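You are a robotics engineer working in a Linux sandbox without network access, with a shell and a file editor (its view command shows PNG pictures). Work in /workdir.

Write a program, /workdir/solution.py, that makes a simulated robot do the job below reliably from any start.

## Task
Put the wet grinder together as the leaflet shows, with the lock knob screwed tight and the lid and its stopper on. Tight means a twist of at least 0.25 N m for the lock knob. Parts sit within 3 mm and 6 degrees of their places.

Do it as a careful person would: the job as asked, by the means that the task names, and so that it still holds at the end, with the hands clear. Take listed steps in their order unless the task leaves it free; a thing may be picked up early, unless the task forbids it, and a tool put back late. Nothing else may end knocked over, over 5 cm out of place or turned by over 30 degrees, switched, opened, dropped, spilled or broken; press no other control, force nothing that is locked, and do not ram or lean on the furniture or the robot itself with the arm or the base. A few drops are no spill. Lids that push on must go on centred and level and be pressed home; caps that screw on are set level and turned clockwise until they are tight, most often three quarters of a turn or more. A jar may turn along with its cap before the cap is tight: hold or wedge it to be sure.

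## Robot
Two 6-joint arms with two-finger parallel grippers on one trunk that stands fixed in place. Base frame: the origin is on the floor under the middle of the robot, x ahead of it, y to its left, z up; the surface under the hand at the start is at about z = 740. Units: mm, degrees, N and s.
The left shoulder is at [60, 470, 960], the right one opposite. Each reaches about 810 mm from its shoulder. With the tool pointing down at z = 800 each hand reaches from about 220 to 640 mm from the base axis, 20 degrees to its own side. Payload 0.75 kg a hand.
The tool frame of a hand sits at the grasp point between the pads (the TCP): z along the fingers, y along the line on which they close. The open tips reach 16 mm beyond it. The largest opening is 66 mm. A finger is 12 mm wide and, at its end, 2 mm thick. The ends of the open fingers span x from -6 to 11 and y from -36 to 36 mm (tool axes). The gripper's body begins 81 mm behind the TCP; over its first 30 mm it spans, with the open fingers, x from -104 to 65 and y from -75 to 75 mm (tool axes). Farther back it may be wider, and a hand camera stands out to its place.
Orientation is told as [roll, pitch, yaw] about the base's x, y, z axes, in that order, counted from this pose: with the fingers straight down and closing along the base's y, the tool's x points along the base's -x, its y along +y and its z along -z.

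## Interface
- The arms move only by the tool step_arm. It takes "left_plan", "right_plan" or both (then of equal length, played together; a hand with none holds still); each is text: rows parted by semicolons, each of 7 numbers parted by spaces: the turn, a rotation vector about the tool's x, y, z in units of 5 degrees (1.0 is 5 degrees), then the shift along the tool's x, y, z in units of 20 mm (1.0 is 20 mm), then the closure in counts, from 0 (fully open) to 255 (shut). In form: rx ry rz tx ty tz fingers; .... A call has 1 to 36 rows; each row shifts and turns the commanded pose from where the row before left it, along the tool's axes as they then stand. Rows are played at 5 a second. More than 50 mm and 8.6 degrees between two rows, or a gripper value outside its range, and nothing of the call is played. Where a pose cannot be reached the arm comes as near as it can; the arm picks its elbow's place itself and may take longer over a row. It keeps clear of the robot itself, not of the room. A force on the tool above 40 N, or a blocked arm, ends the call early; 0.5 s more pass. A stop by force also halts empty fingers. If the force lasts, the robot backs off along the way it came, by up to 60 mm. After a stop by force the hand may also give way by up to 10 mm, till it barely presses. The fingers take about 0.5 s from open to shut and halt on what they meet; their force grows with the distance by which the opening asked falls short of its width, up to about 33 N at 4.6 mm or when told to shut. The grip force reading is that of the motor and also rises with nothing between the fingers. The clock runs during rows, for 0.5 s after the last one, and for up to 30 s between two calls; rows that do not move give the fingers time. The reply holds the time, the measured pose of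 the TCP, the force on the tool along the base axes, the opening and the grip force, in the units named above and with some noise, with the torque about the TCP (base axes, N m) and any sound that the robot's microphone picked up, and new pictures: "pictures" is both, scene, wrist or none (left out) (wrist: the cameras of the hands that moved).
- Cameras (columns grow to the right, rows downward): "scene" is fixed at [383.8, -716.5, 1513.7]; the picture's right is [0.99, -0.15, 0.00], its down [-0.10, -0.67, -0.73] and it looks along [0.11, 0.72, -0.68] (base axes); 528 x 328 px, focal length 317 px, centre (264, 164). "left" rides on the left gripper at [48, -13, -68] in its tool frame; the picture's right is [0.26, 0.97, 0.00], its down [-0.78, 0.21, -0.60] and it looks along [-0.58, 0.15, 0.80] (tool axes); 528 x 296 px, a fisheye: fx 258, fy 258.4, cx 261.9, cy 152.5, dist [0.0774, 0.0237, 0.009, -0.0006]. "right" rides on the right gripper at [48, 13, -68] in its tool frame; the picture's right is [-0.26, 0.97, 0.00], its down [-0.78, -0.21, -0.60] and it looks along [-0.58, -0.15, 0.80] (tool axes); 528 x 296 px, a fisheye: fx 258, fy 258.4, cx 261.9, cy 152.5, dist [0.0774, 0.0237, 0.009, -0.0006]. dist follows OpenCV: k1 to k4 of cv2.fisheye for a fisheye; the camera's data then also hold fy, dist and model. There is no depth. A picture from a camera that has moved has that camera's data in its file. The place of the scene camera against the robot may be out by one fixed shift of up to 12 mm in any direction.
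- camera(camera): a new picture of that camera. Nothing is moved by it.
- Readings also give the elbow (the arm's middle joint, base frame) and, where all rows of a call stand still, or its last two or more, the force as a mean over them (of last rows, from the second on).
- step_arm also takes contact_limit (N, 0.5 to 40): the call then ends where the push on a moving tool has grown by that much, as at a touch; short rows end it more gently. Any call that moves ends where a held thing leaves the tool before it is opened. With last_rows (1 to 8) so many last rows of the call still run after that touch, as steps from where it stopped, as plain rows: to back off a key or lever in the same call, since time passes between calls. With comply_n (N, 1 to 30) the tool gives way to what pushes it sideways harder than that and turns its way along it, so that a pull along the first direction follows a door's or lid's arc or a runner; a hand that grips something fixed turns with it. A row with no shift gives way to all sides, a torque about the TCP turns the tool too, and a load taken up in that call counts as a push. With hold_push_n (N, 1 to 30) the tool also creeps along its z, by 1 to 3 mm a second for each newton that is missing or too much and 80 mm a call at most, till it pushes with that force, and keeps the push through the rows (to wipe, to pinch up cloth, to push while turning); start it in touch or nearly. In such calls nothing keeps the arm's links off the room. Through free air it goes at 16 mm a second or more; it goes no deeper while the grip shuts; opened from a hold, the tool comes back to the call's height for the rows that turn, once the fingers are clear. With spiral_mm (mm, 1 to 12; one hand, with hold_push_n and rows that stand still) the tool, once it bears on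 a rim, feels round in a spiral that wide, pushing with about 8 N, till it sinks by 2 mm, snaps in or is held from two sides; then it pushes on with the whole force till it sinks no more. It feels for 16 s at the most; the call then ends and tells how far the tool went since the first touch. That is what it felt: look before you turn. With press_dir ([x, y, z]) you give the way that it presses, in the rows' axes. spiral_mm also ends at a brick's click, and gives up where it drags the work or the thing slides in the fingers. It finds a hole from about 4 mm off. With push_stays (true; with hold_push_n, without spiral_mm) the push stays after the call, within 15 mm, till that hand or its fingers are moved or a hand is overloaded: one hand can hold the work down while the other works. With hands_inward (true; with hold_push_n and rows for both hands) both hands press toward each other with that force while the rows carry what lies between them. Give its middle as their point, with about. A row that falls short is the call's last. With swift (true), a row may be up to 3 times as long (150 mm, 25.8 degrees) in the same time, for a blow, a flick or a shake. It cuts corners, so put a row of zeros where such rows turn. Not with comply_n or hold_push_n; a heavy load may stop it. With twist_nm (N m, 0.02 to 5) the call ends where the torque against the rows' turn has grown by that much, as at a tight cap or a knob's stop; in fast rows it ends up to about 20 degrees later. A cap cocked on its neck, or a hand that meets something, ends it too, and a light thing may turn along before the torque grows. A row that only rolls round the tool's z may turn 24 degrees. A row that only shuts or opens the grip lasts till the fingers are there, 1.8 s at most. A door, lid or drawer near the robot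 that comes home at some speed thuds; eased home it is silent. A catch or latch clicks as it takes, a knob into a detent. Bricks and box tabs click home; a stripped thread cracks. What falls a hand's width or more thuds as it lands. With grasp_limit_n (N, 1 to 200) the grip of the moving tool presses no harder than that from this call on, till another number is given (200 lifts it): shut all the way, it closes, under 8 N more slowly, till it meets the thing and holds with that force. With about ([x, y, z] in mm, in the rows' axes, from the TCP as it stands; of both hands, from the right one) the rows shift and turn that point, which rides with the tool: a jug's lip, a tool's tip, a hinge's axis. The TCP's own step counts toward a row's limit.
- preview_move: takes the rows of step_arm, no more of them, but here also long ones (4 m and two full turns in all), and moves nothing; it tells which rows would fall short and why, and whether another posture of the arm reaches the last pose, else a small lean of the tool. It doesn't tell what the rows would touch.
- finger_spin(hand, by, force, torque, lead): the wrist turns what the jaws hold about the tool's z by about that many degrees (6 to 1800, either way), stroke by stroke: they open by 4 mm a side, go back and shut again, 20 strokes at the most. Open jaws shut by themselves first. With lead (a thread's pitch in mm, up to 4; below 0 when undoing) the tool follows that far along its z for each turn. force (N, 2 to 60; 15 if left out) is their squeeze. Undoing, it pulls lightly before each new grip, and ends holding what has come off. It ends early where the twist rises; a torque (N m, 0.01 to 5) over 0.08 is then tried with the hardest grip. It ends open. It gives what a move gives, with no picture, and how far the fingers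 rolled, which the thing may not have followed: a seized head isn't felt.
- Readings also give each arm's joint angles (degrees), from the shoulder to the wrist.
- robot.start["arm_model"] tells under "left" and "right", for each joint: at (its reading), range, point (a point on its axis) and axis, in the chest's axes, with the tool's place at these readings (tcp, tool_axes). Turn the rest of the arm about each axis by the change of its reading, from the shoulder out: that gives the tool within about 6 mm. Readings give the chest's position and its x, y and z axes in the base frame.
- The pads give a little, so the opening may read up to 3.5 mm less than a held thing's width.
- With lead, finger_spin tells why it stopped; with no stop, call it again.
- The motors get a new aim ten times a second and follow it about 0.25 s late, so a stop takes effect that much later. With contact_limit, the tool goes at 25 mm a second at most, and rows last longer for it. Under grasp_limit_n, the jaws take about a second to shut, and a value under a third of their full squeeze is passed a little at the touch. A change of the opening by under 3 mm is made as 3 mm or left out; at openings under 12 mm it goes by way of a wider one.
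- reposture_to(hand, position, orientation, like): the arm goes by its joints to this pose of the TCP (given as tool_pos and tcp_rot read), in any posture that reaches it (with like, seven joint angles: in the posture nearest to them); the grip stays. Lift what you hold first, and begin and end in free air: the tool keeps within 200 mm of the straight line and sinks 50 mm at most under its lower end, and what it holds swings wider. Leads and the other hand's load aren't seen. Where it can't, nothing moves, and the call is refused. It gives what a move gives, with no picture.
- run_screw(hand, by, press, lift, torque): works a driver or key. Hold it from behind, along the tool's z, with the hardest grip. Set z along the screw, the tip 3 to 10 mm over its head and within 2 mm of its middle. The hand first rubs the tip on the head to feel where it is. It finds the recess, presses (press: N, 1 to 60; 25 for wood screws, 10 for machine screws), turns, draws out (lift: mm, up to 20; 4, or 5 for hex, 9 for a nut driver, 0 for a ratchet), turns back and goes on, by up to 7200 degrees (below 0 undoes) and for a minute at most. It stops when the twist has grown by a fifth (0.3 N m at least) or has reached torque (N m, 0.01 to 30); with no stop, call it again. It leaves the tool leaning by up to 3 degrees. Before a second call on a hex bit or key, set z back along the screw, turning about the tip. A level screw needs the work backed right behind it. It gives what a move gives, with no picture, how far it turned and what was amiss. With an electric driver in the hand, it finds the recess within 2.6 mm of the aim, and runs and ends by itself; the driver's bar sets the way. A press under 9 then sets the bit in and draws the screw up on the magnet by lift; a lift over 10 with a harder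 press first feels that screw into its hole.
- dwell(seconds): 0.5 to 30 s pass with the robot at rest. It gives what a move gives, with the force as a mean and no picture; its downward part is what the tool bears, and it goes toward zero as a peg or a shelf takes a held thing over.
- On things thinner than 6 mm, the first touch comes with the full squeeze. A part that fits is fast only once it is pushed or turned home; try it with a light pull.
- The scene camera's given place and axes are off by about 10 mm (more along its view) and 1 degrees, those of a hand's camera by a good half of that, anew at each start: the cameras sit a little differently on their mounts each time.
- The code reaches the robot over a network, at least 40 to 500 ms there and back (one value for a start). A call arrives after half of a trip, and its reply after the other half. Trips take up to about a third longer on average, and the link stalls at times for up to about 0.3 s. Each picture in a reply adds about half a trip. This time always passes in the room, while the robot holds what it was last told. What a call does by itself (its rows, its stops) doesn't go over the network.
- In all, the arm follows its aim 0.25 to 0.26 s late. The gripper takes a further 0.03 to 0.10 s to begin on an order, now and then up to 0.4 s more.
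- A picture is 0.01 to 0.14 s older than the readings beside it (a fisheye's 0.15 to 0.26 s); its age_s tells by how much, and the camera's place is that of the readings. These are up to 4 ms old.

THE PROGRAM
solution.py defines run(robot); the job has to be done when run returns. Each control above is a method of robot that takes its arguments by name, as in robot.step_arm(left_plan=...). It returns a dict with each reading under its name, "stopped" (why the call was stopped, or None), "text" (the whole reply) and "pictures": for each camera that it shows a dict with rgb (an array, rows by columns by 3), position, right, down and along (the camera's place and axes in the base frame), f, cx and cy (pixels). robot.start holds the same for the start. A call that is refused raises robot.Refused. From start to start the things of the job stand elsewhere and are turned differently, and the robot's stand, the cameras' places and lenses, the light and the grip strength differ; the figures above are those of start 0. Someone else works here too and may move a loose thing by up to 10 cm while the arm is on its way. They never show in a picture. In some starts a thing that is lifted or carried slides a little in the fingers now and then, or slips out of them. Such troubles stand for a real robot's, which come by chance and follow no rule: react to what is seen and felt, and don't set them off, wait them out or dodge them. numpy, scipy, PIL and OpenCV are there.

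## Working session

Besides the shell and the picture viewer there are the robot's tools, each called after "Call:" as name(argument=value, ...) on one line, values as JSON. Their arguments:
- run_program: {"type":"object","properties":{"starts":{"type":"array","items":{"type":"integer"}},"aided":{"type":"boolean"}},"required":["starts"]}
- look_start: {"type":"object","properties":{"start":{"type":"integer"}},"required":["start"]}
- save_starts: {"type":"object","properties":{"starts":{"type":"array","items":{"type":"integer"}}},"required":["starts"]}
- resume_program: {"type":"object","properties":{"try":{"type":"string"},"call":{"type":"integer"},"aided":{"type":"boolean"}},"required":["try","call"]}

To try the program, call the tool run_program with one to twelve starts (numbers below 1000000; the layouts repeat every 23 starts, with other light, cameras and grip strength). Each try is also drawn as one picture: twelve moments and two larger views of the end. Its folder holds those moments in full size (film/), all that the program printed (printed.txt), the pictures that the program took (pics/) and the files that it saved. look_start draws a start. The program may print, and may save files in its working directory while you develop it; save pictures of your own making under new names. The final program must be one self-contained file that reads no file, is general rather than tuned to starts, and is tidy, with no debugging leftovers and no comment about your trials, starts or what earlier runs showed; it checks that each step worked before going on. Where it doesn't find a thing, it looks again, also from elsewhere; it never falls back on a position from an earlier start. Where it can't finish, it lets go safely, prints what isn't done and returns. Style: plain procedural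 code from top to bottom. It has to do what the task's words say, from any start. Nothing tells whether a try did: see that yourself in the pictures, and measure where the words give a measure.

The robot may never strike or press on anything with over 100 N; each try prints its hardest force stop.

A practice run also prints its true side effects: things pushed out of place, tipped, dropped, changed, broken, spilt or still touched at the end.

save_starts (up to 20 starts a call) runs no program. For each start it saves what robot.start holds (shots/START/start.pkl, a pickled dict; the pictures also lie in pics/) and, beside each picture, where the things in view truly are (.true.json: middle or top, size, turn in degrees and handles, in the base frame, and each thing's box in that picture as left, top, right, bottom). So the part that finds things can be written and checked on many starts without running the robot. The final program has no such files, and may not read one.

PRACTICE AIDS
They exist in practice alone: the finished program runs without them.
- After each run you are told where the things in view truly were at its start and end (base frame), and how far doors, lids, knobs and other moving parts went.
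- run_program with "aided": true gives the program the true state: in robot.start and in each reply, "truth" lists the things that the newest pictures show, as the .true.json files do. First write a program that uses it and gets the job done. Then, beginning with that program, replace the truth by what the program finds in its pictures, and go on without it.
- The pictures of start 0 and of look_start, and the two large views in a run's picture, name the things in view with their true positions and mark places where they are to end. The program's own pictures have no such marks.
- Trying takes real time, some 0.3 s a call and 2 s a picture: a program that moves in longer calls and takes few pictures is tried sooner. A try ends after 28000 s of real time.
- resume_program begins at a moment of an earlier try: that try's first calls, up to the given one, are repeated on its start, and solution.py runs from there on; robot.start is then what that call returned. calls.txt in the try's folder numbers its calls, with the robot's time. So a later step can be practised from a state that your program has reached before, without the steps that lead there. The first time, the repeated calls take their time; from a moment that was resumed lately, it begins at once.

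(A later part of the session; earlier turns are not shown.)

View /workdir/tmp/a.png

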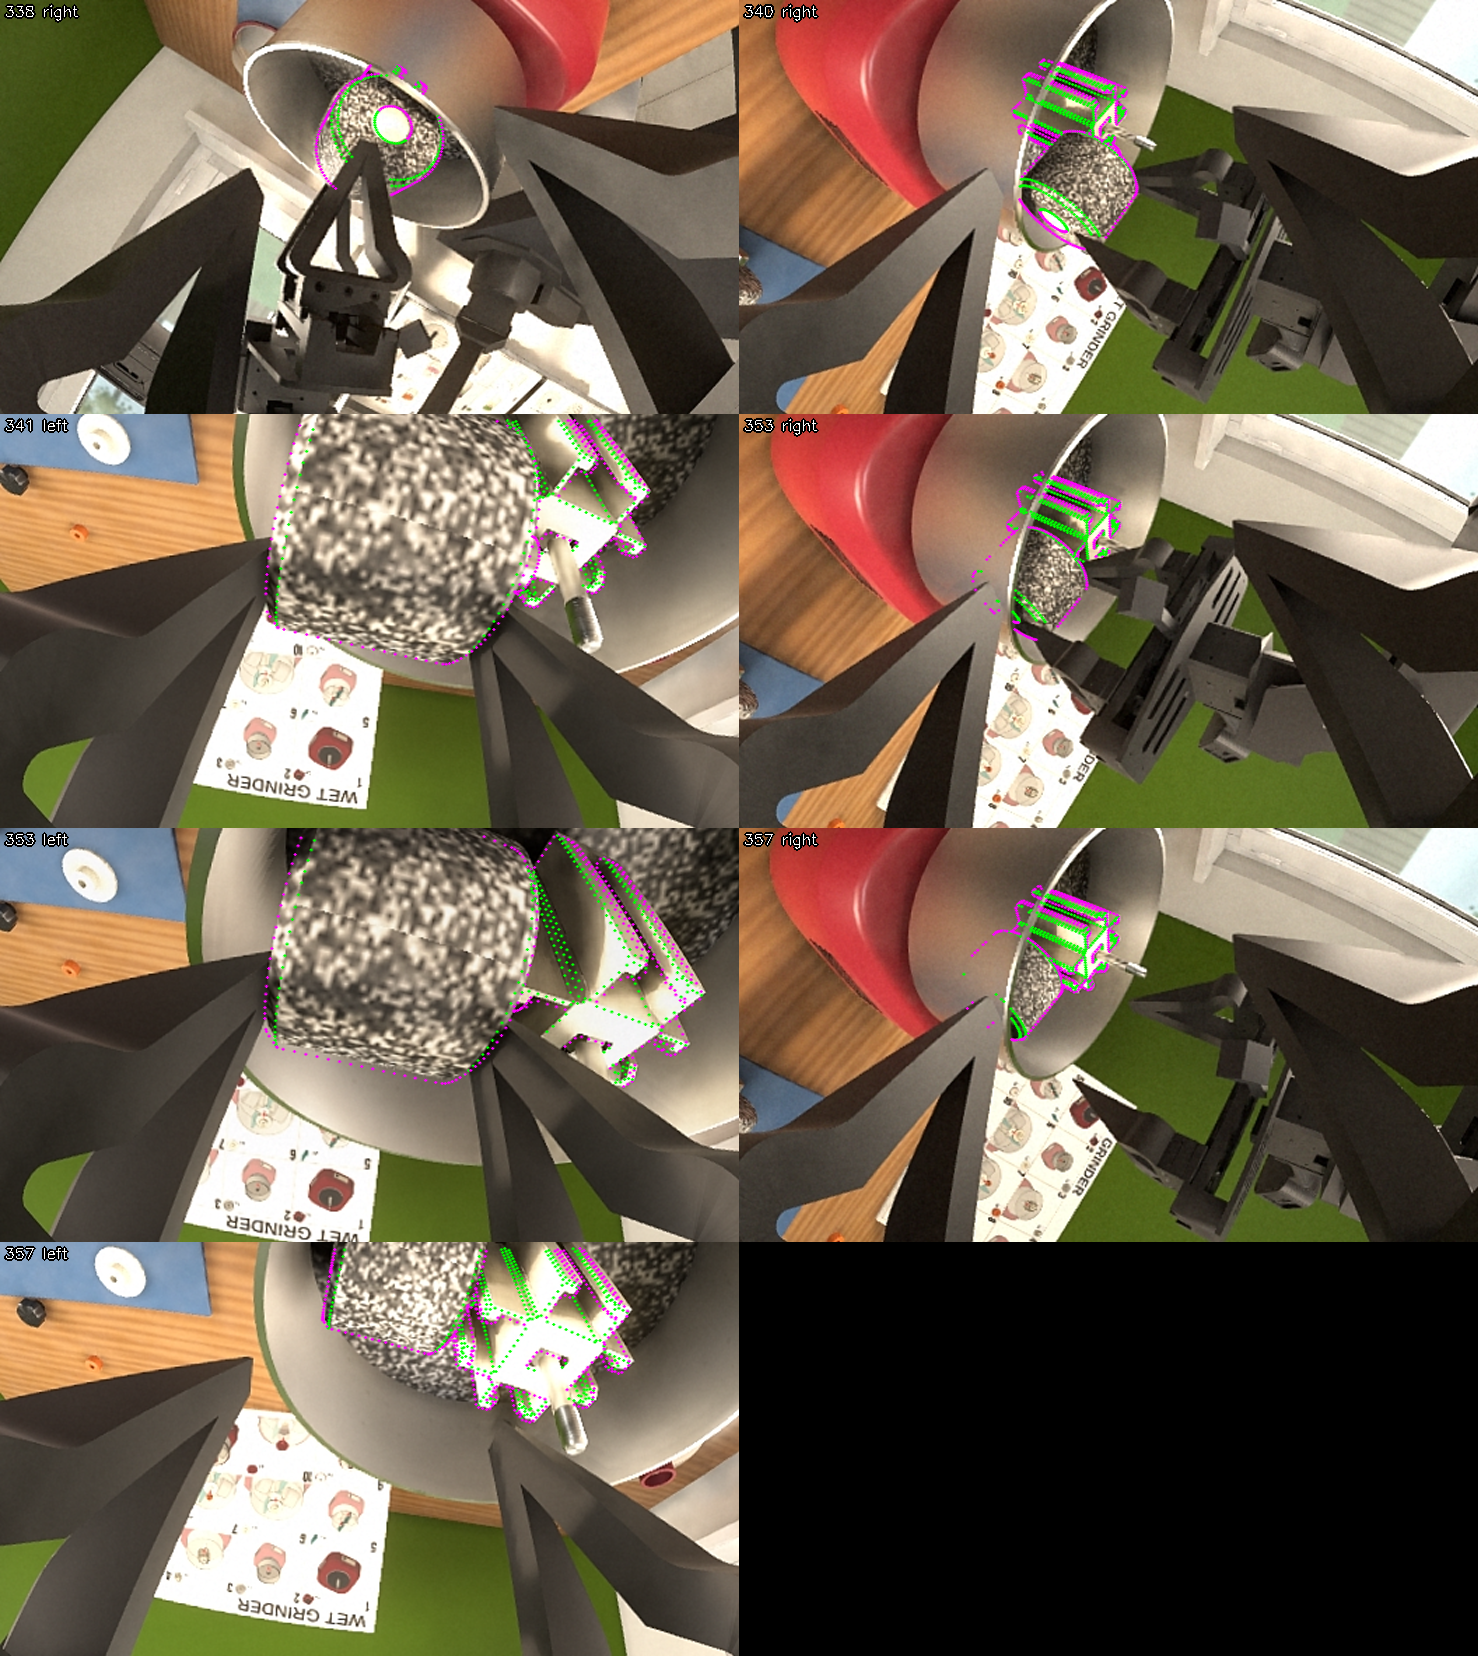

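```bash
cd /workdir && ls && wc -l src/*.py && cat src/10_kinematics.py src/20_motion.py
```

```text
build.sh
cal.py
dv.py
errfit.py
geo.py
kba.py
lg.sh
lib0.py
mk.py
pics
runs
sfm.py
shots
solution.py
src
start0
t_cal.py
tmp
tools.py
  183 src/10_kinematics.py
  235 src/20_motion.py
  198 src/25_shapes.py
   64 src/30_camera.py
  138 src/35_calibration.py
  171 src/40_fitting.py
  151 src/45_finding.py
  254 src/50_planning.py
  137 src/55_travel.py
  103 src/60_survey.py
  170 src/65_handling.py
  123 src/70_fitting_parts.py
   37 src/dev.py
 1964 total
"""Assembles the wet grinder with both arms. Units are mm, degrees and N; poses are 4 x 4 matrices."""
from itertools import product
from types import SimpleNamespace

import cv2
import numpy as np
from scipy.sparse.csgraph import dijkstra
from scipy.spatial import ConvexHull
from scipy.spatial.transform import Rotation

cv2.setNumThreads(1)

LEFT, RIGHT = "left", "right"
HANDS = (LEFT, RIGHT)
TABLE = 740.0
MAT = 748.0
UP = np.array([0.0, 0.0, 1.0])

state = SimpleNamespace(robot=None, arms={}, poses={}, held={}, done=[])


class Trouble(Exception):
    """A step did not work out."""


# ---------------------------------------------------------------- geometry

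def norm(v):
    return np.linalg.norm(v, axis=-1)


def unit(v):
    v = np.asarray(v, float)
    return v / (norm(v)[..., None] + 1e-12)


def wrap(angle, period=360.0):
    return (angle + period / 2) % period - period / 2


def frame(position=(0, 0, 0), rotation=np.eye(3)):
    pose = np.eye(4)
    pose[:3, :3], pose[:3, 3] = rotation, position
    return pose


def shift(x=0.0, y=0.0, z=0.0):
    return frame((x, y, z))


def axis_turn(axis, degrees):
    c, s = np.cos(np.radians(degrees)), np.sin(np.radians(degrees))
    i, j = (axis + 1) % 3, (axis + 2) % 3
    pose = np.eye(4)
    pose[i, i], pose[i, j], pose[j, i], pose[j, j] = c, -s, s, c
    return pose


def rx(degrees):
    return axis_turn(0, degrees)


def ry(degrees):
    return axis_turn(1, degrees)


def rz(degrees):
    return axis_turn(2, degrees)


def twist(v):
    """Pose from a shift (mm) and a rotation vector (degrees)."""
    return frame(v[:3], cv2.Rodrigues(np.radians(np.asarray(v[3:6], float)))[0])


def untwist(pose):
    return np.r_[pose[:3, 3], np.degrees(Rotation.from_matrix(pose[:3, :3]).as_rotvec())]


def inv(pose):
    return frame(-pose[:3, :3].T @ pose[:3, 3], pose[:3, :3].T)


def apply(pose, points):
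    return np.asarray(points, float) @ pose[:3, :3].T + pose[:3, 3]


def blend(a, b, share):
    return a @ twist(untwist(inv(a) @ b) * share)


def heading(v):
    return np.degrees(np.arctan2(v[1], v[0]))


def angle(a, b):
    return np.degrees(np.arccos(np.clip(unit(a) @ unit(b), -1, 1)))


def pointing(position, azimuth, lean, spin=0.0):
    """Tool pose that leans from straight down toward an azimuth; spin 0 has the camera underneath."""
    return frame(position) @ rz(azimuth) @ ry(180 - lean) @ rz(spin)


# ---------------------------------------------------------------- arm model

SHOULDER = {LEFT: np.array([60.0, 470.0, 960.0]), RIGHT: np.array([60.0, -470.0, 960.0])}
SENSE = {LEFT: -1.0, RIGHT: 1.0}
UPPER_ARM, FOREARM, HAND_LENGTH = (59.5, 0.0, 300.0), 300.0, 199.7
LOWEST = np.array([-170.0, -95.0, 19.0, -170.0, 10.0, -171.0])
HIGHEST = np.array([170.0, 69.5, 160.0, 170.0, 123.0, 171.0])


def links(hand, q):
    """Frames of the upper arm, the forearm and the tool at the joint angles q."""
    s = SENSE[hand]
    upper = frame(SHOULDER[hand]) @ rz(s * q[0]) @ ry(q[1])
    fore = upper @ frame(UPPER_ARM) @ ry(q[2]) @ rz(s * q[3])
    tool = fore @ shift(z=FOREARM) @ ry(q[4]) @ rz(s * q[5]) @ shift(z=HAND_LENGTH)
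    return upper, fore, tool


def forward(hand, q):
    return links(hand, q)[2]


def inverse(hand, pose, flip=False):
    """Elbow-up joint angles for a tool pose or an array of them; out of reach the arm is stretched toward it."""
    s = SENSE[hand]
    x, y, z = np.moveaxis(pose[..., :3, 3] - pose[..., :3, 2] * HAND_LENGTH - SHOULDER[hand], -1, 0)
    upper, crank = np.hypot(UPPER_ARM[0], UPPER_ARM[2]), np.arctan2(UPPER_ARM[0], UPPER_ARM[2])
    bend = np.arccos(np.clip((x * x + y * y + z * z - upper ** 2 - FOREARM ** 2) / (2 * upper * FOREARM), -1, 1))
    pitch = np.arctan2(np.hypot(x, y), z) - np.arctan2(FOREARM * np.sin(bend), upper + FOREARM * np.cos(bend))
    waist = np.arctan2(y, x)
    cos_w, sin_w, cos_p, sin_p = (f(a)[..., None] for a in (waist, pitch + bend) for f in (np.cos, np.sin))
    ahead = cos_w * pose[..., 0, :3] + sin_w * pose[..., 1, :3]
    mx, my = cos_p * ahead - sin_p * pose[..., 2, :3], cos_w * pose[..., 1, :3] - sin_w * pose[..., 0, :3]
    mz = sin_p * ahead + cos_p * pose[..., 2, :3]
    side = -1 if flip else 1
    roll, spin = np.arctan2(side * my[..., 2], side * mx[..., 2]), np.arctan2(side * mz[..., 1], -side * mz[..., 0])
    return np.degrees(np.stack([s * waist, pitch - crank, bend + crank, s * roll, side * np.arccos(mz[..., 2].clip(-1, 1)), s * spin], -1))


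def slack(q):
    """Degrees left to the nearest joint limit; the stretched elbow and wrist count as limits."""
    return np.minimum(q - LOWEST, HIGHEST - q).min(-1)


def mounting(hand, errors):
    """Where the arm truly stands. errors: six joint offsets, the camera's and the stand's twist."""
    return frame(SHOULDER[hand]) @ twist(errors[12:18]) @ frame(-SHOULDER[hand])


def true_tool(hand, q):
    arm = state.arms[hand]
    return arm.stand @ forward(hand, q + arm.errors[:6]) @ arm.jaws


def true_camera(hand, q, errors=None):
    errors, given = state.arms[hand].errors if errors is None else errors, state.arms[hand].mount
    seat = frame(given[:3, 3] + errors[6:9], twist(errors[6:12])[:3, :3] @ given[:3, :3])
    return mounting(hand, errors) @ forward(hand, q + errors[:6]) @ seat


def lens(hand):
    """The hand camera's pose in the tool frame."""
    return inv(true_tool(hand, LOWEST)) @ true_camera(hand, LOWEST)


def joints_for(hand, pose):
    """Joint readings at which the tool truly has this pose."""
    arm = state.arms[hand]
    return inverse(hand, inv(arm.stand) @ pose @ inv(arm.jaws)) - arm.errors[:6]


def tool_pose(hand):
    return true_tool(hand, state.arms[hand].q)


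def bearing(hand, position):
    return heading(np.asarray(position)[:2] - SHOULDER[hand][:2])


# ---------------------------------------------------------------- motion

OPEN, SHUT = 0, 255
FULL_OPENING = 66.0
SAG = np.array([(0, 0.19, 0.11, 0, 0.07, 0), (0, 0.15, 0.156, 0.6, 0.35, 0)])
FRICTION = np.array([(0.28, 0, 0.1, 0.12, 0.12, 0.25), (0, 0.085, 0.055, 0, 0, 0)])
COMPLIANCE = np.array([0.05, 0.014, 0.017, 0.05, 0.035, 0.3])
LIFTING_LIMIT = 100.0
JERK = np.array([0.11, 0.06, 0.06, 0.11, 0.09, 0.1])
JOINT_SETS = [np.flatnonzero([n >> j & 1 for j in range(6)]) for n in range(1, 64)]


def read_pose(reply, hand):
    turn = Rotation.from_euler("xyz", reply[hand + "_tcp_rot"], degrees=True).as_matrix()
    return frame(reply[hand + "_tool_pos"], turn @ np.diag([-1.0, 1.0, -1.0]))


def picture_pose(picture):
    u, _, v = np.linalg.svd(np.array([picture["right"], picture["down"], picture["along"]], float).T)
    return frame(picture["position"], u @ v)


def take_readings(reply):
    for hand, arm in state.arms.items():
        arm.q = inverse(hand, read_pose(reply, hand), reply[hand + "_joint angles"][5] < 0)
        arm.opening = reply[hand + "_opening"]
        arm.force = np.array(reply[hand + "_ft_force"], float)
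        arm.torque = np.array(reply[hand + "_wrist_torque"], float)
    return reply


def begin(robot):
    state.robot, state.shapes = robot, make_shapes()
    state.arms, state.poses, state.held, state.lost, state.grips, state.done = {}, {}, {}, {}, {}, []
    for hand in HANDS:
        mount = inv(read_pose(robot.start, hand)) @ picture_pose(robot.start["pictures"][hand])
        state.arms[hand] = SimpleNamespace(errors=np.zeros(18), stand=np.eye(4), jaws=np.eye(4), mount=mount,
                                           grip=OPEN, tint=np.zeros(2), load=0.0, bias=np.zeros((2, 6)))
    take_readings(robot.start)
    for hand in HANDS:
        anchor(hand)


def anchor(hand):
    """Makes the arm's aim known again by sending it to where it is."""
    arm = state.arms[hand]
    arm.aim, arm.anchored = arm.q + band(hand, arm.q).mean(0), True
    pose = forward(hand, arm.aim)
    turn = Rotation.from_matrix(pose[:3, :3] @ np.diag([-1.0, 1.0, -1.0])).as_euler("xyz", degrees=True)
    try:
        take_readings(state.robot.reposture_to(hand=hand, position=pose[:3, 3].tolist(), orientation=turn.tolist()))
    except state.robot.Refused:
        arm.aim, arm.anchored = arm.q.copy(), False


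def row_text(steps, grips):
    return "; ".join(" ".join("%.5f" % v for v in np.r_[s[3:] / 5, s[:3] / 20]) + " %d" % g
                     for s, g in zip(steps, grips))


def play(paths, **options):
    """Sends the arms' aims along equally long lists of joint angles, one row each."""
    count = len(next(iter(paths.values())))
    for first in range(0, count, 36):
        plans = {}
        for hand, path in paths.items():
            arm = state.arms[hand]
            poses = [forward(hand, q) for q in [arm.aim] + list(path[first:first + 36])]
            steps = [untwist(inv(a) @ b) for a, b in zip(poses, poses[1:])]
            plans[hand + "_plan"] = row_text(steps, [arm.grip] * len(steps))
            arm.aim = np.array(path[first:first + 36][-1])
        reply = take_readings(state.robot.step_arm(**plans, **options))
        if reply["stopped"]:
            for hand in paths:
                state.arms[hand].aim, state.arms[hand].anchored = state.arms[hand].q.copy(), False
            break
    return reply


def timed(hand, corners, pace=1.0):
    """Rows along a chain of joint angles, eased in and out, within the limits for one row."""
    dense = [corners[0]]
    for a, b in zip(corners, corners[1:]):
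        dense += list(np.linspace(a, b, int(np.abs(b - a).max() / 4) + 2)[1:])
    dense = np.array(dense)
    poses = [forward(hand, q) for q in dense]
    steps = np.array([untwist(inv(a) @ b) for a, b in zip(poses, poses[1:])])
    cost = np.max([norm(steps[:, :3]) / 40, norm(steps[:, 3:]) / 7.5, np.abs(np.diff(dense, axis=0)).max(1) / 8], 0)
    along = np.r_[0, np.cumsum(cost / pace + 1e-6)]
    count = int(np.ceil(along[-1] + 1.2 * min(1.0, along[-1] / 2)))
    speed = np.minimum(1.0, 0.4 * np.minimum(np.arange(count) + 1, count - np.arange(count)) + 0.1)
    marks = np.cumsum(speed) / speed.sum() * along[-1]
    return list(np.array([np.interp(marks, along, column) for column in dense.T]).T)


def band(hand, q):
    """A joint sticks while its aim leads it by something between these two bounds, set by weight and friction."""
    arm = state.arms[hand]
    lever, droop = jacobian(hand, q, (0, 0, -150))[2], arm.load * COMPLIANCE * jacobian(hand, q, (0, 0, 15))[2]
    friction = FRICTION[0] + FRICTION[1] * np.abs(lever) + 0.33 * np.abs(droop)
    return SAG[0] + SAG[1] * lever + droop + np.outer((-1, 1), friction) + arm.bias


def set_load(hand, weight):
    state.arms[hand].load, state.arms[hand].bias = weight, np.zeros((2, 6))


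def follow(hand, path, **options):
    """Takes the arm along joint angles, aiming ahead of them by what weight and friction hold back."""
    arm = state.arms[hand]
    lead, aims = arm.aim - arm.q, []
    for before, q in zip([arm.q] + list(path), path):
        bounds = band(hand, q)
        lead = np.clip(np.clip(lead, *bounds) + 5 * (q - before), *bounds)
        aims.append(q + lead)
    return play({hand: timed_again(hand, aims)}, **options)


def relax(hand):
    """Eases the aims to where the arm bears its load and presses on nothing."""
    arm = state.arms[hand]
    play({hand: timed_again(hand, np.linspace(arm.aim, arm.q + band(hand, arm.q).mean(0), 4)[1:])})


def timed_again(hand, aims):
    """Splits any row that has become too long."""
    rows, last = [], state.arms[hand].aim
    for q in aims:
        step = untwist(inv(forward(hand, last)) @ forward(hand, q))
        count = int(max(norm(step[:3]) / 47, norm(step[3:]) / 8.3)) + 1
        rows += list(np.linspace(last, q, count + 1)[1:])
        last = q
    return rows


def straight(hand, start, goal):
    """Joint angles along the tool's straight way between two poses."""
    step = untwist(inv(start) @ goal)
    count = int(max(norm(step[:3]) / 12, norm(step[3:]) / 5)) + 2
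    return [joints_for(hand, blend(start, goal, share)) for share in np.linspace(0, 1, count)]


def glide(hand, goal, pace=0.5, **options):
    return follow(hand, timed(hand, straight(hand, tool_pose(hand), goal), pace), **options)


def jacobian(hand, q, point):
    """Shift of a point that rides with the tool, and the tool's turn, per degree of each joint."""
    pose = true_tool(hand, q)
    moved = [true_tool(hand, q + step) for step in np.eye(6) * 0.01]
    return 100 * np.array([np.r_[apply(m, point) - apply(pose, point), untwist(m @ inv(pose))[3:]] for m in moved]).T


def offset(hand, goal, point):
    """The shift of a point that rides with the tool, and the turn, that are left to a goal."""
    pose = tool_pose(hand)
    return np.r_[apply(goal, point) - apply(pose, point), untwist(goal @ inv(pose))[3:]]


def can_lift(hand, q):
    """Whether the shoulder is strong enough to raise the load at this reach."""
    return -state.arms[hand].load * jacobian(hand, q, (0, 0, 0))[2, 1] < LIFTING_LIMIT


def joint_step(slopes, miss, lifting):
    """The joint changes that best make up a miss, given that every joint that is moved jerks and may fall short."""
    sizes, best = norm(slopes.T), (np.inf, np.zeros(6))
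    for joints in JOINT_SETS:
        change, part, doubt = np.zeros(6), slopes[:, joints], 0.1 * sizes
        change[joints] = np.linalg.solve(part.T @ part + np.diag(doubt[joints] ** 2), part.T @ miss)
        cost = np.sum((slopes @ change - miss) ** 2) + np.sum((doubt * change) ** 2) + np.sum((JERK * sizes)[joints] ** 2)
        if cost < best[0] and (lifting or change[1] >= 0):
            best = cost, change
    return best[1]


def step_toward(hand, goal, point, tolerance):
    """One short step toward a goal; a joint that did not follow last time is pushed a little harder."""
    arm, scale = state.arms[hand], np.r_[tolerance, 0.8, 0.8, 0.8]
    before, levers, (low, high) = arm.q, jacobian(hand, arm.q, point), band(hand, arm.q)
    most = 0.3 + 4 * COMPLIANCE * norm(levers[:3].T)
    lead = np.clip(arm.aim - arm.q, low - most, high + most)
    change = joint_step(levers / scale[:, None], offset(hand, goal, point) / scale, can_lift(hand, arm.q))
    lead = np.where(change > 0, np.maximum(lead + 0.7 * change, high + change - 0.05), lead)
    lead = np.where(change < 0, np.minimum(lead + 0.7 * change, low + change + 0.05), lead)
    if change[0] == 0:
        lead[0] = 0
    if play({hand: timed_again(hand, [arm.q + lead])})["stopped"]:
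        relax(hand)
        raise Trouble("the %s arm met something" % hand)
    followed = np.array([change < 0, change > 0]) * ((arm.q - before) * np.sign(change) > np.maximum(0.15, 0.7 * np.abs(change)))
    arm.bias = np.clip(arm.bias + 0.35 * followed * (arm.aim - arm.q - band(hand, arm.q)), -0.5, 0.5)


def settle(hand, goal, point=(0, 0, 0), tolerance=(0.6, 0.6, 1.5), tries=8):
    """Brings a point of the tool to its place."""
    for _ in range(tries):
        miss = offset(hand, goal, point) / np.r_[tolerance, 2.2, 2.2, 1.5]
        if max(norm(miss[:2]), np.abs(miss).max()) < 1:
            break
        step_toward(hand, goal, point, tolerance)


def push_of(hand):
    """How hard the tool presses down, told by how far shoulder and elbow lag behind their aims."""
    arm = state.arms[hand]
    beyond = arm.aim - arm.q - band(hand, arm.q)[1]
    return np.max(beyond[1:3] / (COMPLIANCE * np.maximum(-jacobian(hand, arm.q, (0, 0, 0))[2], 2))[1:3])


def descend(hand, goal, point=(0, 0, 0), step=4.0, push=4.0, tolerance=0.6):
    """Lowers the tool straight to a goal in short steps; returns how far above it something holds it up, else 0."""
    height, stalls = -offset(hand, goal, point)[2], 0
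    while height > 0.4 * step:
        step_toward(hand, raised(goal, max(height - step, 0)), point, (tolerance, tolerance, 0.5 + 0.2 * step))
        before, height = height, -offset(hand, goal, point)[2]
        stalls = stalls + 1 if before - height < 0.3 * min(step, before) else 0
        if stalls and push_of(hand) > push or stalls > 5:
            return height
    return 0.0


def hold_still(hand, rows=1, **options):
    return play({hand: [state.arms[hand].aim] * rows}, **options)


def set_grip(hand, closure, **options):
    state.arms[hand].grip = int(closure)
    return hold_still(hand, 3, **options)


def closure_for(opening):
    return int(np.clip(round(255 * (1 - opening / FULL_OPENING)), OPEN, SHUT))
```

```bash
cd /workdir && cat src/25_shapes.py src/30_camera.py src/35_calibration.py
```

```text
# ---------------------------------------------------------------- shapes

CELL = 0.5


def distance_map(polygon):
    """Signed distances to a polygon on a grid around it."""
    low = polygon.min(0) - 30
    size = ((polygon.max(0) + 30 - low) / CELL).astype(int)
    mask = np.zeros(size[::-1], np.uint8)
    cv2.fillPoly(mask, [((polygon - low) / CELL * 16).round().astype(np.int32)], 1, shift=4)
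    outer, inner = (cv2.distanceTransform(m, cv2.DIST_L2, cv2.DIST_MASK_PRECISE) for m in (1 - mask, mask))
    return low, (CELL * (outer - np.maximum(inner - 1, 0))).astype(np.float16)


def look_up(chart, x, y):
    low, image = chart
    u, v = (x - low[0]) / CELL + 0.5, (y - low[1]) / CELL + 0.5
    i, j = u.clip(0, image.shape[1] - 1), v.clip(0, image.shape[0] - 1)
    return image[j.astype(int), i.astype(int)] + 0.8 * CELL * np.hypot(u - i, v - j)


def circle(radii, count=48):
    turns = np.arange(count) * 2 * np.pi / count
    return np.c_[np.cos(turns), np.sin(turns)] * np.reshape(radii, (-1, 1))


def rectangle(x0, x1, y0, y1):
    return np.array([(x0, y0), (x1, y0), (x1, y1), (x0, y1)], float)


def sweep(colour, outline, profile, hollow=False):
    """A body along z: an outline (None for a turned body) widened by each (offset, z) of a profile."""
    profile = np.array(profile, float)
    ring = circle(0.3) if outline is None else np.array(outline, float)
    sides = unit(np.roll(ring, -1, 0) - ring) @ [[0, -1], [1, 0]]
    mitre = (sides + np.roll(sides, 1, 0)) / (1 + (sides * np.roll(sides, 1, 0)).sum(1))[:, None]
    offsets = profile[:, 0] - 0.3 if outline is None else profile[:, 0]
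    corners = np.array([np.c_[ring + max(offset, -0.2 if offset < -90 else offset) * mitre, np.full(len(ring), z)]
                        for offset, z in zip(offsets, profile[:, 1])])
    slopes = unit(np.roll(profile, -1, 0) - profile) @ [[0, -1], [1, 0]]
    faces = np.array([np.c_[outward * sides, np.full(len(ring), upward)] for outward, upward in slopes])
    real = (profile[:, 0] > -90)
    edges = np.r_[np.concatenate([corners, np.roll(corners, -1, 1), faces, np.roll(faces, 1, 0)], -1)[real],
                  np.concatenate([corners, np.roll(corners, -1, 0), faces, np.roll(faces, 1, 1)], -1)[real & np.roll(real, -1)]]
    edges = edges.reshape(-1, 4, 3)
    if hollow:
        edges[:, 2:] *= np.where(np.abs(edges[:, 2:, 2:]) > 0.5, 1, -1)
    return SimpleNamespace(colour=colour, edges=edges, hollow=hollow, planes=None, profile=distance_map(profile),
                           outline=None if outline is None else distance_map(ring))


def turned(colour, *profile):
    """A turned body from its (radius, z) corners, going outward, up and back."""
    ends = [] if profile[0][0] != 0 else [(-99, profile[-1][1]), (-99, profile[0][1])]
    return sweep(colour, None, [p for p in profile if p[0] != 0] + ends)


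def prism(colour, outline, z0, z1, hollow=False):
    return sweep(colour, outline, [(0, z0), (0, z1), (-99, z1), (-99, z0)], hollow)


def block_corners(sections):
    return np.array([[(x, y, z) for x, y in rectangle(x0, x1, y0, y1)] for z, x0, x1, y0, y1 in sections])


def block(sections, spacing, pose=np.eye(4)):
    """A convex body from its cross-sections (z, x0, x1, y0, y1)."""
    rings = apply(pose, block_corners(sections))
    planes = np.unique(ConvexHull(rings.reshape(-1, 3)).equations.round(5), axis=0)
    lines = [line for a, b in zip(rings, rings[1:]) for line in zip(a, b)]
    for a, b in zip(rings, rings[1:]):
        for ring in np.linspace(a, b, int(abs(a[0, 2] - b[0, 2]) / spacing) + 2):
            lines += zip(ring, np.roll(ring, -1, 0))
    edges = []
    for a, b in lines:
        heights = planes[:, :3] @ (a + b) / 2 + planes[:, 3]
        touching = planes[heights > heights.max() - 0.01, :3]
        edges.append((a, b, touching[0], touching[-1]))
    return SimpleNamespace(colour="any", edges=edges, hollow=False, planes=planes)


def local_distance(shape, points):
    x, y, z = apply(shape.laid, points).T
    result = np.full(len(x), 999.0)
    for body in shape.bodies:
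        if body.planes is not None:
            away = (points @ body.planes[:, :3].T + body.planes[:, 3]).max(1)
        else:
            away = look_up(body.profile, np.hypot(x, y) if body.outline is None else look_up(body.outline, x, y), z)
        result = np.maximum(result, -away) if body.hollow else np.minimum(result, away)
    return result


def make_shape(bodies, spacing, laid=np.eye(4)):
    """Joins bodies and lists points along their edges, each with its tangent and its two faces' normals."""
    rows, colours = [], []
    for body in bodies:
        for a, b, n, m in body.edges:
            count = int(norm(b - a) / spacing) + 1
            rows += [(a + (b - a) * (k + 0.5) / count, (b - a) / count, n, m) for k in range(count)]
            colours += [body.colour] * count
    rows = np.array(rows) @ laid[:3, :3]
    rows[:, 0] += inv(laid)[:3, 3]
    shape = SimpleNamespace(bodies=bodies, laid=laid)
    outside = local_distance(shape, rows[:, 0] + 1.2 * unit(rows[:, 2] + rows[:, 3])) > 0.1
    shape.points, shape.steps, shape.normals = rows[outside, 0], rows[outside, 1], rows[outside, 2:]
    shape.colours = np.array(colours)[outside]
    shape.sharp = (shape.normals[:, 0] * shape.normals[:, 1]).sum(1) < 0.75
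    shape.middle = (shape.points.min(0) + shape.points.max(0)) / 2
    shape.radius = norm(shape.points - shape.middle).max()
    farthest_first = shape.points[np.argsort(-norm(shape.points - shape.middle))]
    shape.skin = farthest_first[np.unique((farthest_first / (1.8 * spacing)).round(), axis=0, return_index=True)[1]]
    return shape


FINGER = ((16, -2, 8.5, 0, 1.5), (-45, -19, 24, 0, 24), (-75, -28, 24, 0, 28))
FINGER_OUTLINE = ((16, -1.7, 8.4, 0, 0.1), (-36, -11.8, 20.7, -0.3, 17.8))
PALM = (((-75, -30, 8, -77, 77), (-97, -30, 8, -77, 77)), ((-97, -40, 25, -40, 40), (-215, -40, 40, -40, 40)),
        ((-95, -120, -30, -30, 30), (-137, -120, -30, -30, 30)), ((-66, 30, 65, -32, 32), (-100, 8, 65, -32, 32)))


def make_shapes():
    """The robot's hand and the grinder's parts. A part's origin is under its middle; a roller's is its stone's middle."""
    turns = np.arange(48) * np.pi / 24
    squircle = circle(100 / (np.abs(np.cos(turns)) ** 5 + np.abs(np.sin(turns)) ** 5) ** 0.2)
    channel = np.array([(16.3, -16.3), (16.3, -14.2), (31.5, -14.2), (31.5, -8.2), (27.5, -8.2), (27.5, -12.1), (16.3, -12.1),
                        (16.3, 12.1), (27.5, 12.1), (27.5, 8.2), (31.5, 8.2), (31.5, 14.2), (16.3, 14.2)])
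    quarters = [rz(-90 * k)[:2, :2] for k in range(4)]
    lips = [prism("cream", rectangle(27.5, 31.5, *ys) @ turn, 0, 58.7) for turn in quarters for ys in ((-12, -6), (6, 12))]
    blade = [(7.6, 22), (16, 22), (16, 0), (72, 0), (78, 6), (78, 68), (72, 74), (7.6, 74)]
    shapes = {
        "finger": make_shape([block(FINGER, 6)], 4),
        "jaws": make_shape([block(FINGER_OUTLINE, 99, pose) for pose in finger_poses(np.eye(4), FULL_OPENING)], 1),
        "palm": make_shape([block(sections, 16) for sections in PALM], 10),
        "forearm": make_shape([block(((-30, -45, 45, -45, 45), (FOREARM + 20, -40, 40, -40, 40)), 40)], 25),
        "board": make_shape([prism("mat", rectangle(-135, 135, -165, 165), 0, 8)], 12),
        "mat": make_shape([prism("mat", rectangle(-233, 233, -125, 125), 0, 8)], 12),
        "leaflet": make_shape([block(((0, 0, 300, -210, 210), (260, 149, 151, -210, 210)), 300)], 15),
        "base": make_shape([sweep("red", squircle, [(21, 8), (23.3, 13), (21.5, 108), (12, 126.5), (2, 130.5), (-99, 130.5), (-99, 8)]),
                            prism("clear", 1.14 * squircle, 0, 9), turned("any", (0, 130), (78, 130), (78, 138), (0, 138))], 8),
        "post": make_shape([turned("any", (0, 138), (7.4, 138), (7.4, 212.5), (3.8, 213), (3.8, 269), (0, 269)),
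                            prism("any", rectangle(-6.25, 6.25, -4, 4), 211, 228.3)], 2),
        "drum": make_shape([turned("any", (8.5, 0), (104, 0), (104, 90), (107, 94), (106, 95.5), (102.5, 95.5), (102, 17.3), (94, 17.4),
                                   (13, 17.3), (13, 74.5), (8.5, 74.5))], 6),
        "holder": make_shape([prism("cream", np.concatenate([channel @ turn for turn in quarters]), 0, 62)] + lips
                             + [prism("any", rectangle(-6.8, 6.8, -4.5, 4.5), 45, 62.01, hollow=True)], 3),
        "roller": make_shape([turned("stone", (0, -25), (31, -25), (33.7, -22), (33.7, 22), (31, 25), (0, 25)),
                              turned("any", (0, 24), (5, 24), (5, 34.5), (8.6, 34.5), (8.6, 41.3), (0, 41.3)),
                              turned("cream", (0, -26.5), (11, -26.5), (11, -24), (0, -24))], 3, ry(-90)),
        "wiper": make_shape([prism("teal", blade, -2.5, 2.5), prism("teal", rectangle(0, 7.6, 22, 74), -8.7, 8.7)], 3, rx(-90)),
        "plate": make_shape([turned("cream", (4.3, 0), (30.8, 0), (30.8, 4), (14, 5.5), (14, 16), (4.3, 16))], 3),
        "ring": make_shape([turned("orange", (4.3, 0), (11.9, 0), (11.9, 12), (4.3, 12))], 2),
        "knob": make_shape([prism("black", circle(18.5 + 1.05 * np.cos(6 * turns) + 0.15 * np.cos(12 * turns)), 9.5, 22.3),
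                            turned("black", (4, 0), (10, 0), (10, 11), (4, 11)), turned("black", (0, 21), (17, 21), (17, 24), (0, 24))], 2),
        "lid": make_shape([turned("red", (102, 0), (108, 0), (108, 10), (102, 10)),
                           turned("clear", (0, 5), (102, 5), (103, 50), (90, 60), (23, 70), (0, 70)),
                           turned("red", (19.5, 69.5), (24.2, 69.5), (24.2, 88), (19.5, 88))], 6),
        "stopper": make_shape([turned("red", (0, 0), (18, 0), (19, 11), (24, 11), (24, 13.5), (9, 15), (9, 29), (0, 29))], 3),
    }
    shapes["jaws"].sharp[:] = False
    return shapes


def kind_of(name):
    return name.split()[0]


def shape_of(name):
    return state.shapes[kind_of(name)]


MIRROR = np.diag([1.0, -1.0, 1.0, 1.0])


def finger_poses(tool, opening):
    return [tool @ side @ shift(y=opening / 2) for side in (np.eye(4), MIRROR)]


def arm_things(hand, q, opening):
    """The forearm, the palm and the two fingers as (shape, pose)."""
    arm = state.arms[hand]
    fore, tool = (arm.stand @ link for link in links(hand, q + arm.errors[:6])[1:])
    tool = tool @ arm.jaws
    return ([(state.shapes["forearm"], fore), (state.shapes["palm"], tool)]
            + [(state.shapes["finger"], pose) for pose in finger_poses(tool, opening)])


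def distance(things, points, reach=30.0):
    """Distance from each point to the nearest of the (shape, pose) things; beyond reach it is only a bound."""
    result = np.full(len(points), reach)
    for shape, pose in things:
        near = np.flatnonzero(norm(points - apply(pose, shape.middle)) < shape.radius + reach)
        if len(near):
            result[near] = np.minimum(result[near], local_distance(shape, apply(inv(pose), points[near])))
    return result


# ---------------------------------------------------------------- cameras

def make_view(hand, picture):
    """A hand camera's picture with the joint angles at which it was taken."""
    arm = state.arms[hand]
    q = inverse(hand, picture_pose(picture) @ inv(arm.mount), arm.q[4] < 0)
    view = SimpleNamespace(hand=hand, q=q, pose=true_camera(hand, q), rgb=picture["rgb"],
                           focal=np.array([picture["f"], picture["fy"]]), dist=np.array(picture["dist"]),
                           centre=np.array([picture["cx"], picture["cy"]]),
                           hands={h: (q if h == hand else a.q, a.opening) for h, a in state.arms.items()},
                           held={h: (name, grasp.copy()) for h, (name, grasp) in state.held.items()})
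    view.clear = np.pad(~finger_mask(view, 3)[1:-1, 1:-1], 1).astype(np.float32)
    return view


def project(view, points):
    """Pixels of points given in the base frame."""
    p = (np.asarray(points, float) - view.pose[:3, 3]) @ view.pose[:3, :3]
    r = norm(p[..., :2]) + 1e-9
    t = np.arctan2(r, p[..., 2])
    bent = t * np.polyval(np.r_[view.dist[::-1], 1.0], np.minimum(t * t, 2.0))
    return p[..., :2] * (bent / r)[..., None] * view.focal + view.centre


def camera_rays(view, pixels):
    """Unit rays in the camera's own frame."""
    p = (np.asarray(pixels, float) - view.centre) / view.focal
    r = norm(p) + 1e-9
    t = np.linspace(0, 1.4, 300)
    t = np.interp(r, t * np.polyval(np.r_[view.dist[::-1], 1.0], t * t), t)
    return np.concatenate([p * (np.sin(t) / r)[..., None], np.cos(t)[..., None]], -1)


def rays(view, pixels):
    return camera_rays(view, pixels) @ view.pose[:3, :3].T


def in_picture(view, pixels, border=2.0):
    height, width = view.rgb.shape[:2]
    return ((pixels >= border) & (pixels <= np.array([width, height]) - 1 - border)).all(-1)


def sample(image, pixels):
    """Interpolated picture values at any array of pixels."""
    flat = np.asarray(pixels, np.float32).reshape(-1, 2)
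    padded = np.zeros((len(flat) // 1024 * 1024 + 1024, 2), np.float32)
    padded[:len(flat)] = flat
    values = cv2.remap(image, padded.reshape(-1, 1024, 2), None, cv2.INTER_LINEAR, borderMode=cv2.BORDER_REPLICATE)
    return values.reshape((-1,) + image.shape[2:])[:len(flat)].reshape(np.shape(pixels)[:-1] + image.shape[2:])


def finger_mask(view, margin):
    """True where the camera's own fingers may cover the picture."""
    mask = np.zeros(view.rgb.shape[:2], np.uint8)
    tool = view.pose @ inv(lens(view.hand))
    for pose in finger_poses(tool, view.hands[view.hand][1]):
        corners = apply(pose, block_corners(FINGER))
        cuts = [np.linspace(a, b, 10) for a, b in zip(corners, corners[1:])]
        cuts = project(view, np.concatenate(cuts))
        for a, b in zip(cuts, cuts[1:]):
            cv2.fillConvexPoly(mask, cv2.convexHull(np.r_[a, b].round().astype(np.int32)), 1)
    return cv2.dilate(mask, cv2.getStructuringElement(cv2.MORPH_ELLIPSE, (2 * margin + 1,) * 2)) > 0


# ---------------------------------------------------------------- self-calibration

ERROR_SIZES = np.array([1.5, 1.5, 1.5, 2, 2, 3, 4, 4, 4, 1, 1, 0.4, 1.5, 1.5, 1.5, 0.4, 0.7, 0.05])


def features(view):
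    gray = cv2.cvtColor(view.rgb, cv2.COLOR_RGB2GRAY)
    sift = cv2.SIFT_create(1200, contrastThreshold=0.012, enable_precise_upscale=True)
    keys, words = sift.detectAndCompute(gray, (~finger_mask(view, 12)).astype(np.uint8))
    if len(keys) < 2:
        return np.zeros((0, 3)), np.zeros((0, 128), np.float32)
    return camera_rays(view, np.array([k.pt for k in keys])), np.sqrt(words / (words.sum(1, keepdims=True) + 1e-6))


def closest(origin_a, ray_a, origin_b, ray_b):
    """How far along two rays they pass each other."""
    base, dot = origin_b - origin_a, (ray_a * ray_b).sum(-1)
    a, b = (base * ray_a).sum(-1), (base * ray_b).sum(-1)
    return (a - dot * b) / (1 - dot ** 2 + 1e-9), (dot * a - b) / (1 - dot ** 2 + 1e-9)


def match_views(views, found, gate):
    """Pairs of rays to one point that agree with the camera poses within gate (radians)."""
    pairs = []
    for i, a in enumerate(views):
        for j, b in enumerate(views[:i]):
            (own_a, words_a), (own_b, words_b) = found[i], found[j]
            if min(len(own_a), len(own_b)) < 8 or angle(a.pose[:3, 2], b.pose[:3, 2]) > 100:
                continue
            ray_a, ray_b = own_a @ a.pose[:3, :3].T, own_b @ b.pose[:3, :3].T
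            planes = unit(np.cross(b.pose[:3, 3] - a.pose[:3, 3], ray_a))
            likeness = (words_a @ words_b.T) * (np.abs(planes.astype(np.float32) @ ray_b.T.astype(np.float32)) < gate)
            rows, best = np.arange(len(own_a)), likeness.argmax(1)
            first, mutual = likeness[rows, best], likeness.argmax(0)[best] == rows
            likeness[rows, best] = 0
            far_a, far_b = closest(a.pose[:3, 3], ray_a, b.pose[:3, 3], ray_b[best])
            good = mutual & (first > 0.88) & (1 - first < 0.55 * (1 - likeness.max(1)))
            good &= (np.minimum(far_a, far_b) > 60) & (np.maximum(far_a, far_b) < 1500)
            if good.sum() >= 6:
                pairs += [np.r_[i, j, own_a[k], own_b[best[k]], 0] for k in rows[good][:120]]
    return np.array(pairs).reshape(-1, 9)


def is_wood(rgb):
    r, g, b = np.moveaxis(np.asarray(rgb, np.float32) + 1, -1, 0)
    return (r > 1.12 * g) & (r < 2.0 * g) & (g > 1.12 * b) & (g > 40)


def match_table(views):
    """Pairs of rays to one spot of the table's grain, found by laying the pictures flat on the table."""
    x, y = np.meshgrid(np.arange(200.0, 950), np.arange(-750.0, 750), indexing="ij")
    plane = np.stack([x, y, np.full_like(x, TABLE)], -1)
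    flats = []
    for view in views:
        coarse = project(view, plane[::10, ::10]).astype(np.float32)
        grid = np.stack(np.meshgrid(np.arange(x.shape[1]), np.arange(x.shape[0])), -1).astype(np.float32) / 10
        pixels = cv2.remap(coarse, grid, None, cv2.INTER_LINEAR, borderValue=(-99, -99))
        smooth = cv2.GaussianBlur(view.rgb, (0, 0), 1)
        wood = cv2.erode((is_wood(smooth) & ~finger_mask(view, 6)).astype(np.uint8), np.ones((5, 5), np.uint8))
        usable = cv2.remap(wood, pixels, None, cv2.INTER_NEAREST)
        usable &= cv2.resize((norm(plane[::10, ::10] - view.pose[:3, 3]) < 1.7 * (view.pose[2, 3] - TABLE)).astype(np.uint8), x.shape[::-1])
        gray = np.log(cv2.remap(view.rgb[..., 1].astype(np.float32), pixels, None, cv2.INTER_CUBIC) .clip(0) + 5)
        grain = cv2.GaussianBlur(gray, (0, 0), 1.5) - cv2.GaussianBlur(gray, (0, 0), 5)
        flats.append((grain.astype(np.float16), cv2.erode(usable, np.ones((45, 45), np.uint8))[::25, ::25] > 0))
    pairs = []
    for i, a in enumerate(views):
        for j, b in enumerate(views[:i]):
            for u, v in 25 * np.argwhere(flats[i][1] & flats[j][1]):
                if min(u, v) < 26 or u > x.shape[0] - 27 or v > x.shape[1] - 27:
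                    continue
                score = cv2.matchTemplate(flats[j][0][u - 26:u + 27, v - 26:v + 27].astype(np.float32),
                                          flats[i][0][u - 20:u + 21, v - 20:v + 21].astype(np.float32), cv2.TM_CCOEFF_NORMED)
                m, n = np.unravel_index(score.argmax(), score.shape)
                if score[m, n] < 0.8 or min(m, n) == 0 or max(m, n) == 12:
                    continue
                s = score[m - 1:m + 2, n - 1:n + 2]
                curve = np.array([[s[0, 1] + s[2, 1] - 2 * s[1, 1], (s[2, 2] + s[0, 0] - s[0, 2] - s[2, 0]) / 4],
                                  [0, s[1, 0] + s[1, 2] - 2 * s[1, 1]]])
                curve[1, 0] = curve[0, 1]
                if np.linalg.eigvalsh(curve).max() > -0.002:
                    continue
                step = np.array([m - 6, n - 6]) - np.linalg.solve(curve, [s[2, 1] - s[0, 1], s[1, 2] - s[1, 0]]) / 2
                pairs.append(np.r_[i, j, unit(apply(inv(a.pose), plane[u, v])), unit(apply(inv(b.pose), plane[u, v] + np.r_[step, 0])), 1])
    return np.array(pairs).reshape(-1, 9)


def pair_misses(poses, pairs):
    """In pixels: how far paired rays miss each other, and for the table's grain how far they meet off the table."""
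    a, b = poses[pairs[:, 0].astype(int)], poses[pairs[:, 1].astype(int)]
    ray_a, ray_b = np.einsum("nij,nj->ni", a[:, :3, :3], pairs[:, 2:5]), np.einsum("nij,nj->ni", b[:, :3, :3], pairs[:, 5:8])
    base = unit(b[:, :3, 3] - a[:, :3, 3])
    cross_a, cross_b = np.cross(base, ray_a), np.cross(base, ray_b)
    apart = 260 * (cross_a * ray_b).sum(1) / np.hypot(norm(cross_a), norm(cross_b))
    wood = pairs[:, 8] > 0
    spots = [p[wood, :2, 3] + r[wood, :2] * ((TABLE - p[wood, 2, 3]) / r[wood, 2])[:, None] for p, r in ((a, ray_a), (b, ray_b))]
    return np.r_[apart[~wood], ((spots[0] - spots[1]) * [0.25, 0.5]).ravel()]


def adjust(views, pairs, scales):
    """Fits both arms' errors to the pairs; returns the share of pairs that then agree."""
    errors = np.concatenate([state.arms[hand].errors for hand in HANDS])
    prior = np.tile(0.5 / ERROR_SIZES, 2) ** 2

    def misses(values):
        return pair_misses(np.array([true_camera(v.hand, v.q, values.reshape(2, -1)[HANDS.index(v.hand)]) for v in views]), pairs)

    for k, scale in enumerate(scales):
        miss = misses(errors)
        if k % 3 == 0:
            slopes = np.array([(misses(errors + step) - miss) / 0.01 for step in np.eye(36) * 0.01]).T
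        weighted = slopes.T / (1 + (miss / scale) ** 2) ** 2 / max(1.0, scale) ** 2
        errors -= np.linalg.solve(weighted @ slopes + np.diag(prior), weighted @ miss + prior * errors)
    for hand, values in zip(HANDS, errors.reshape(2, -1)):
        state.arms[hand].errors, state.arms[hand].stand = values, mounting(hand, values)
    for view in views:
        view.pose = true_camera(view.hand, view.q)
    return float((np.abs(miss) < 1).mean())


def calibrate(views):
    found = [features(view) for view in views]
    adjust(views, match_views(views, found, 0.15), np.geomspace(25, 1.5, 12))
    pairs = match_views(views, found, 0.015)
    adjust(views, pairs, np.geomspace(3, 1, 6))
    return adjust(views, np.r_[pairs, match_table(views)], np.geomspace(3, 0.8, 9))


def find_jaws(views):
    """Measures where the open fingers truly are; they are what stays the same in all of a camera's pictures."""
    for hand in HANDS:
        own = [view for view in views if view.hand == hand]
        blank = SimpleNamespace(**vars(own[0]))
        blank.rgb = np.percentile([view.rgb for view in own], 70, axis=0).astype(np.uint8)
        jaws, share = fit("jaws", np.eye(4), [blank], (1.5, 1.5, 1, 0.2, 0.2, 0.6), hand, pivot=(0, 0, 0))
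        if share > 0.45:
            state.arms[hand].jaws = state.arms[hand].jaws @ jaws
```

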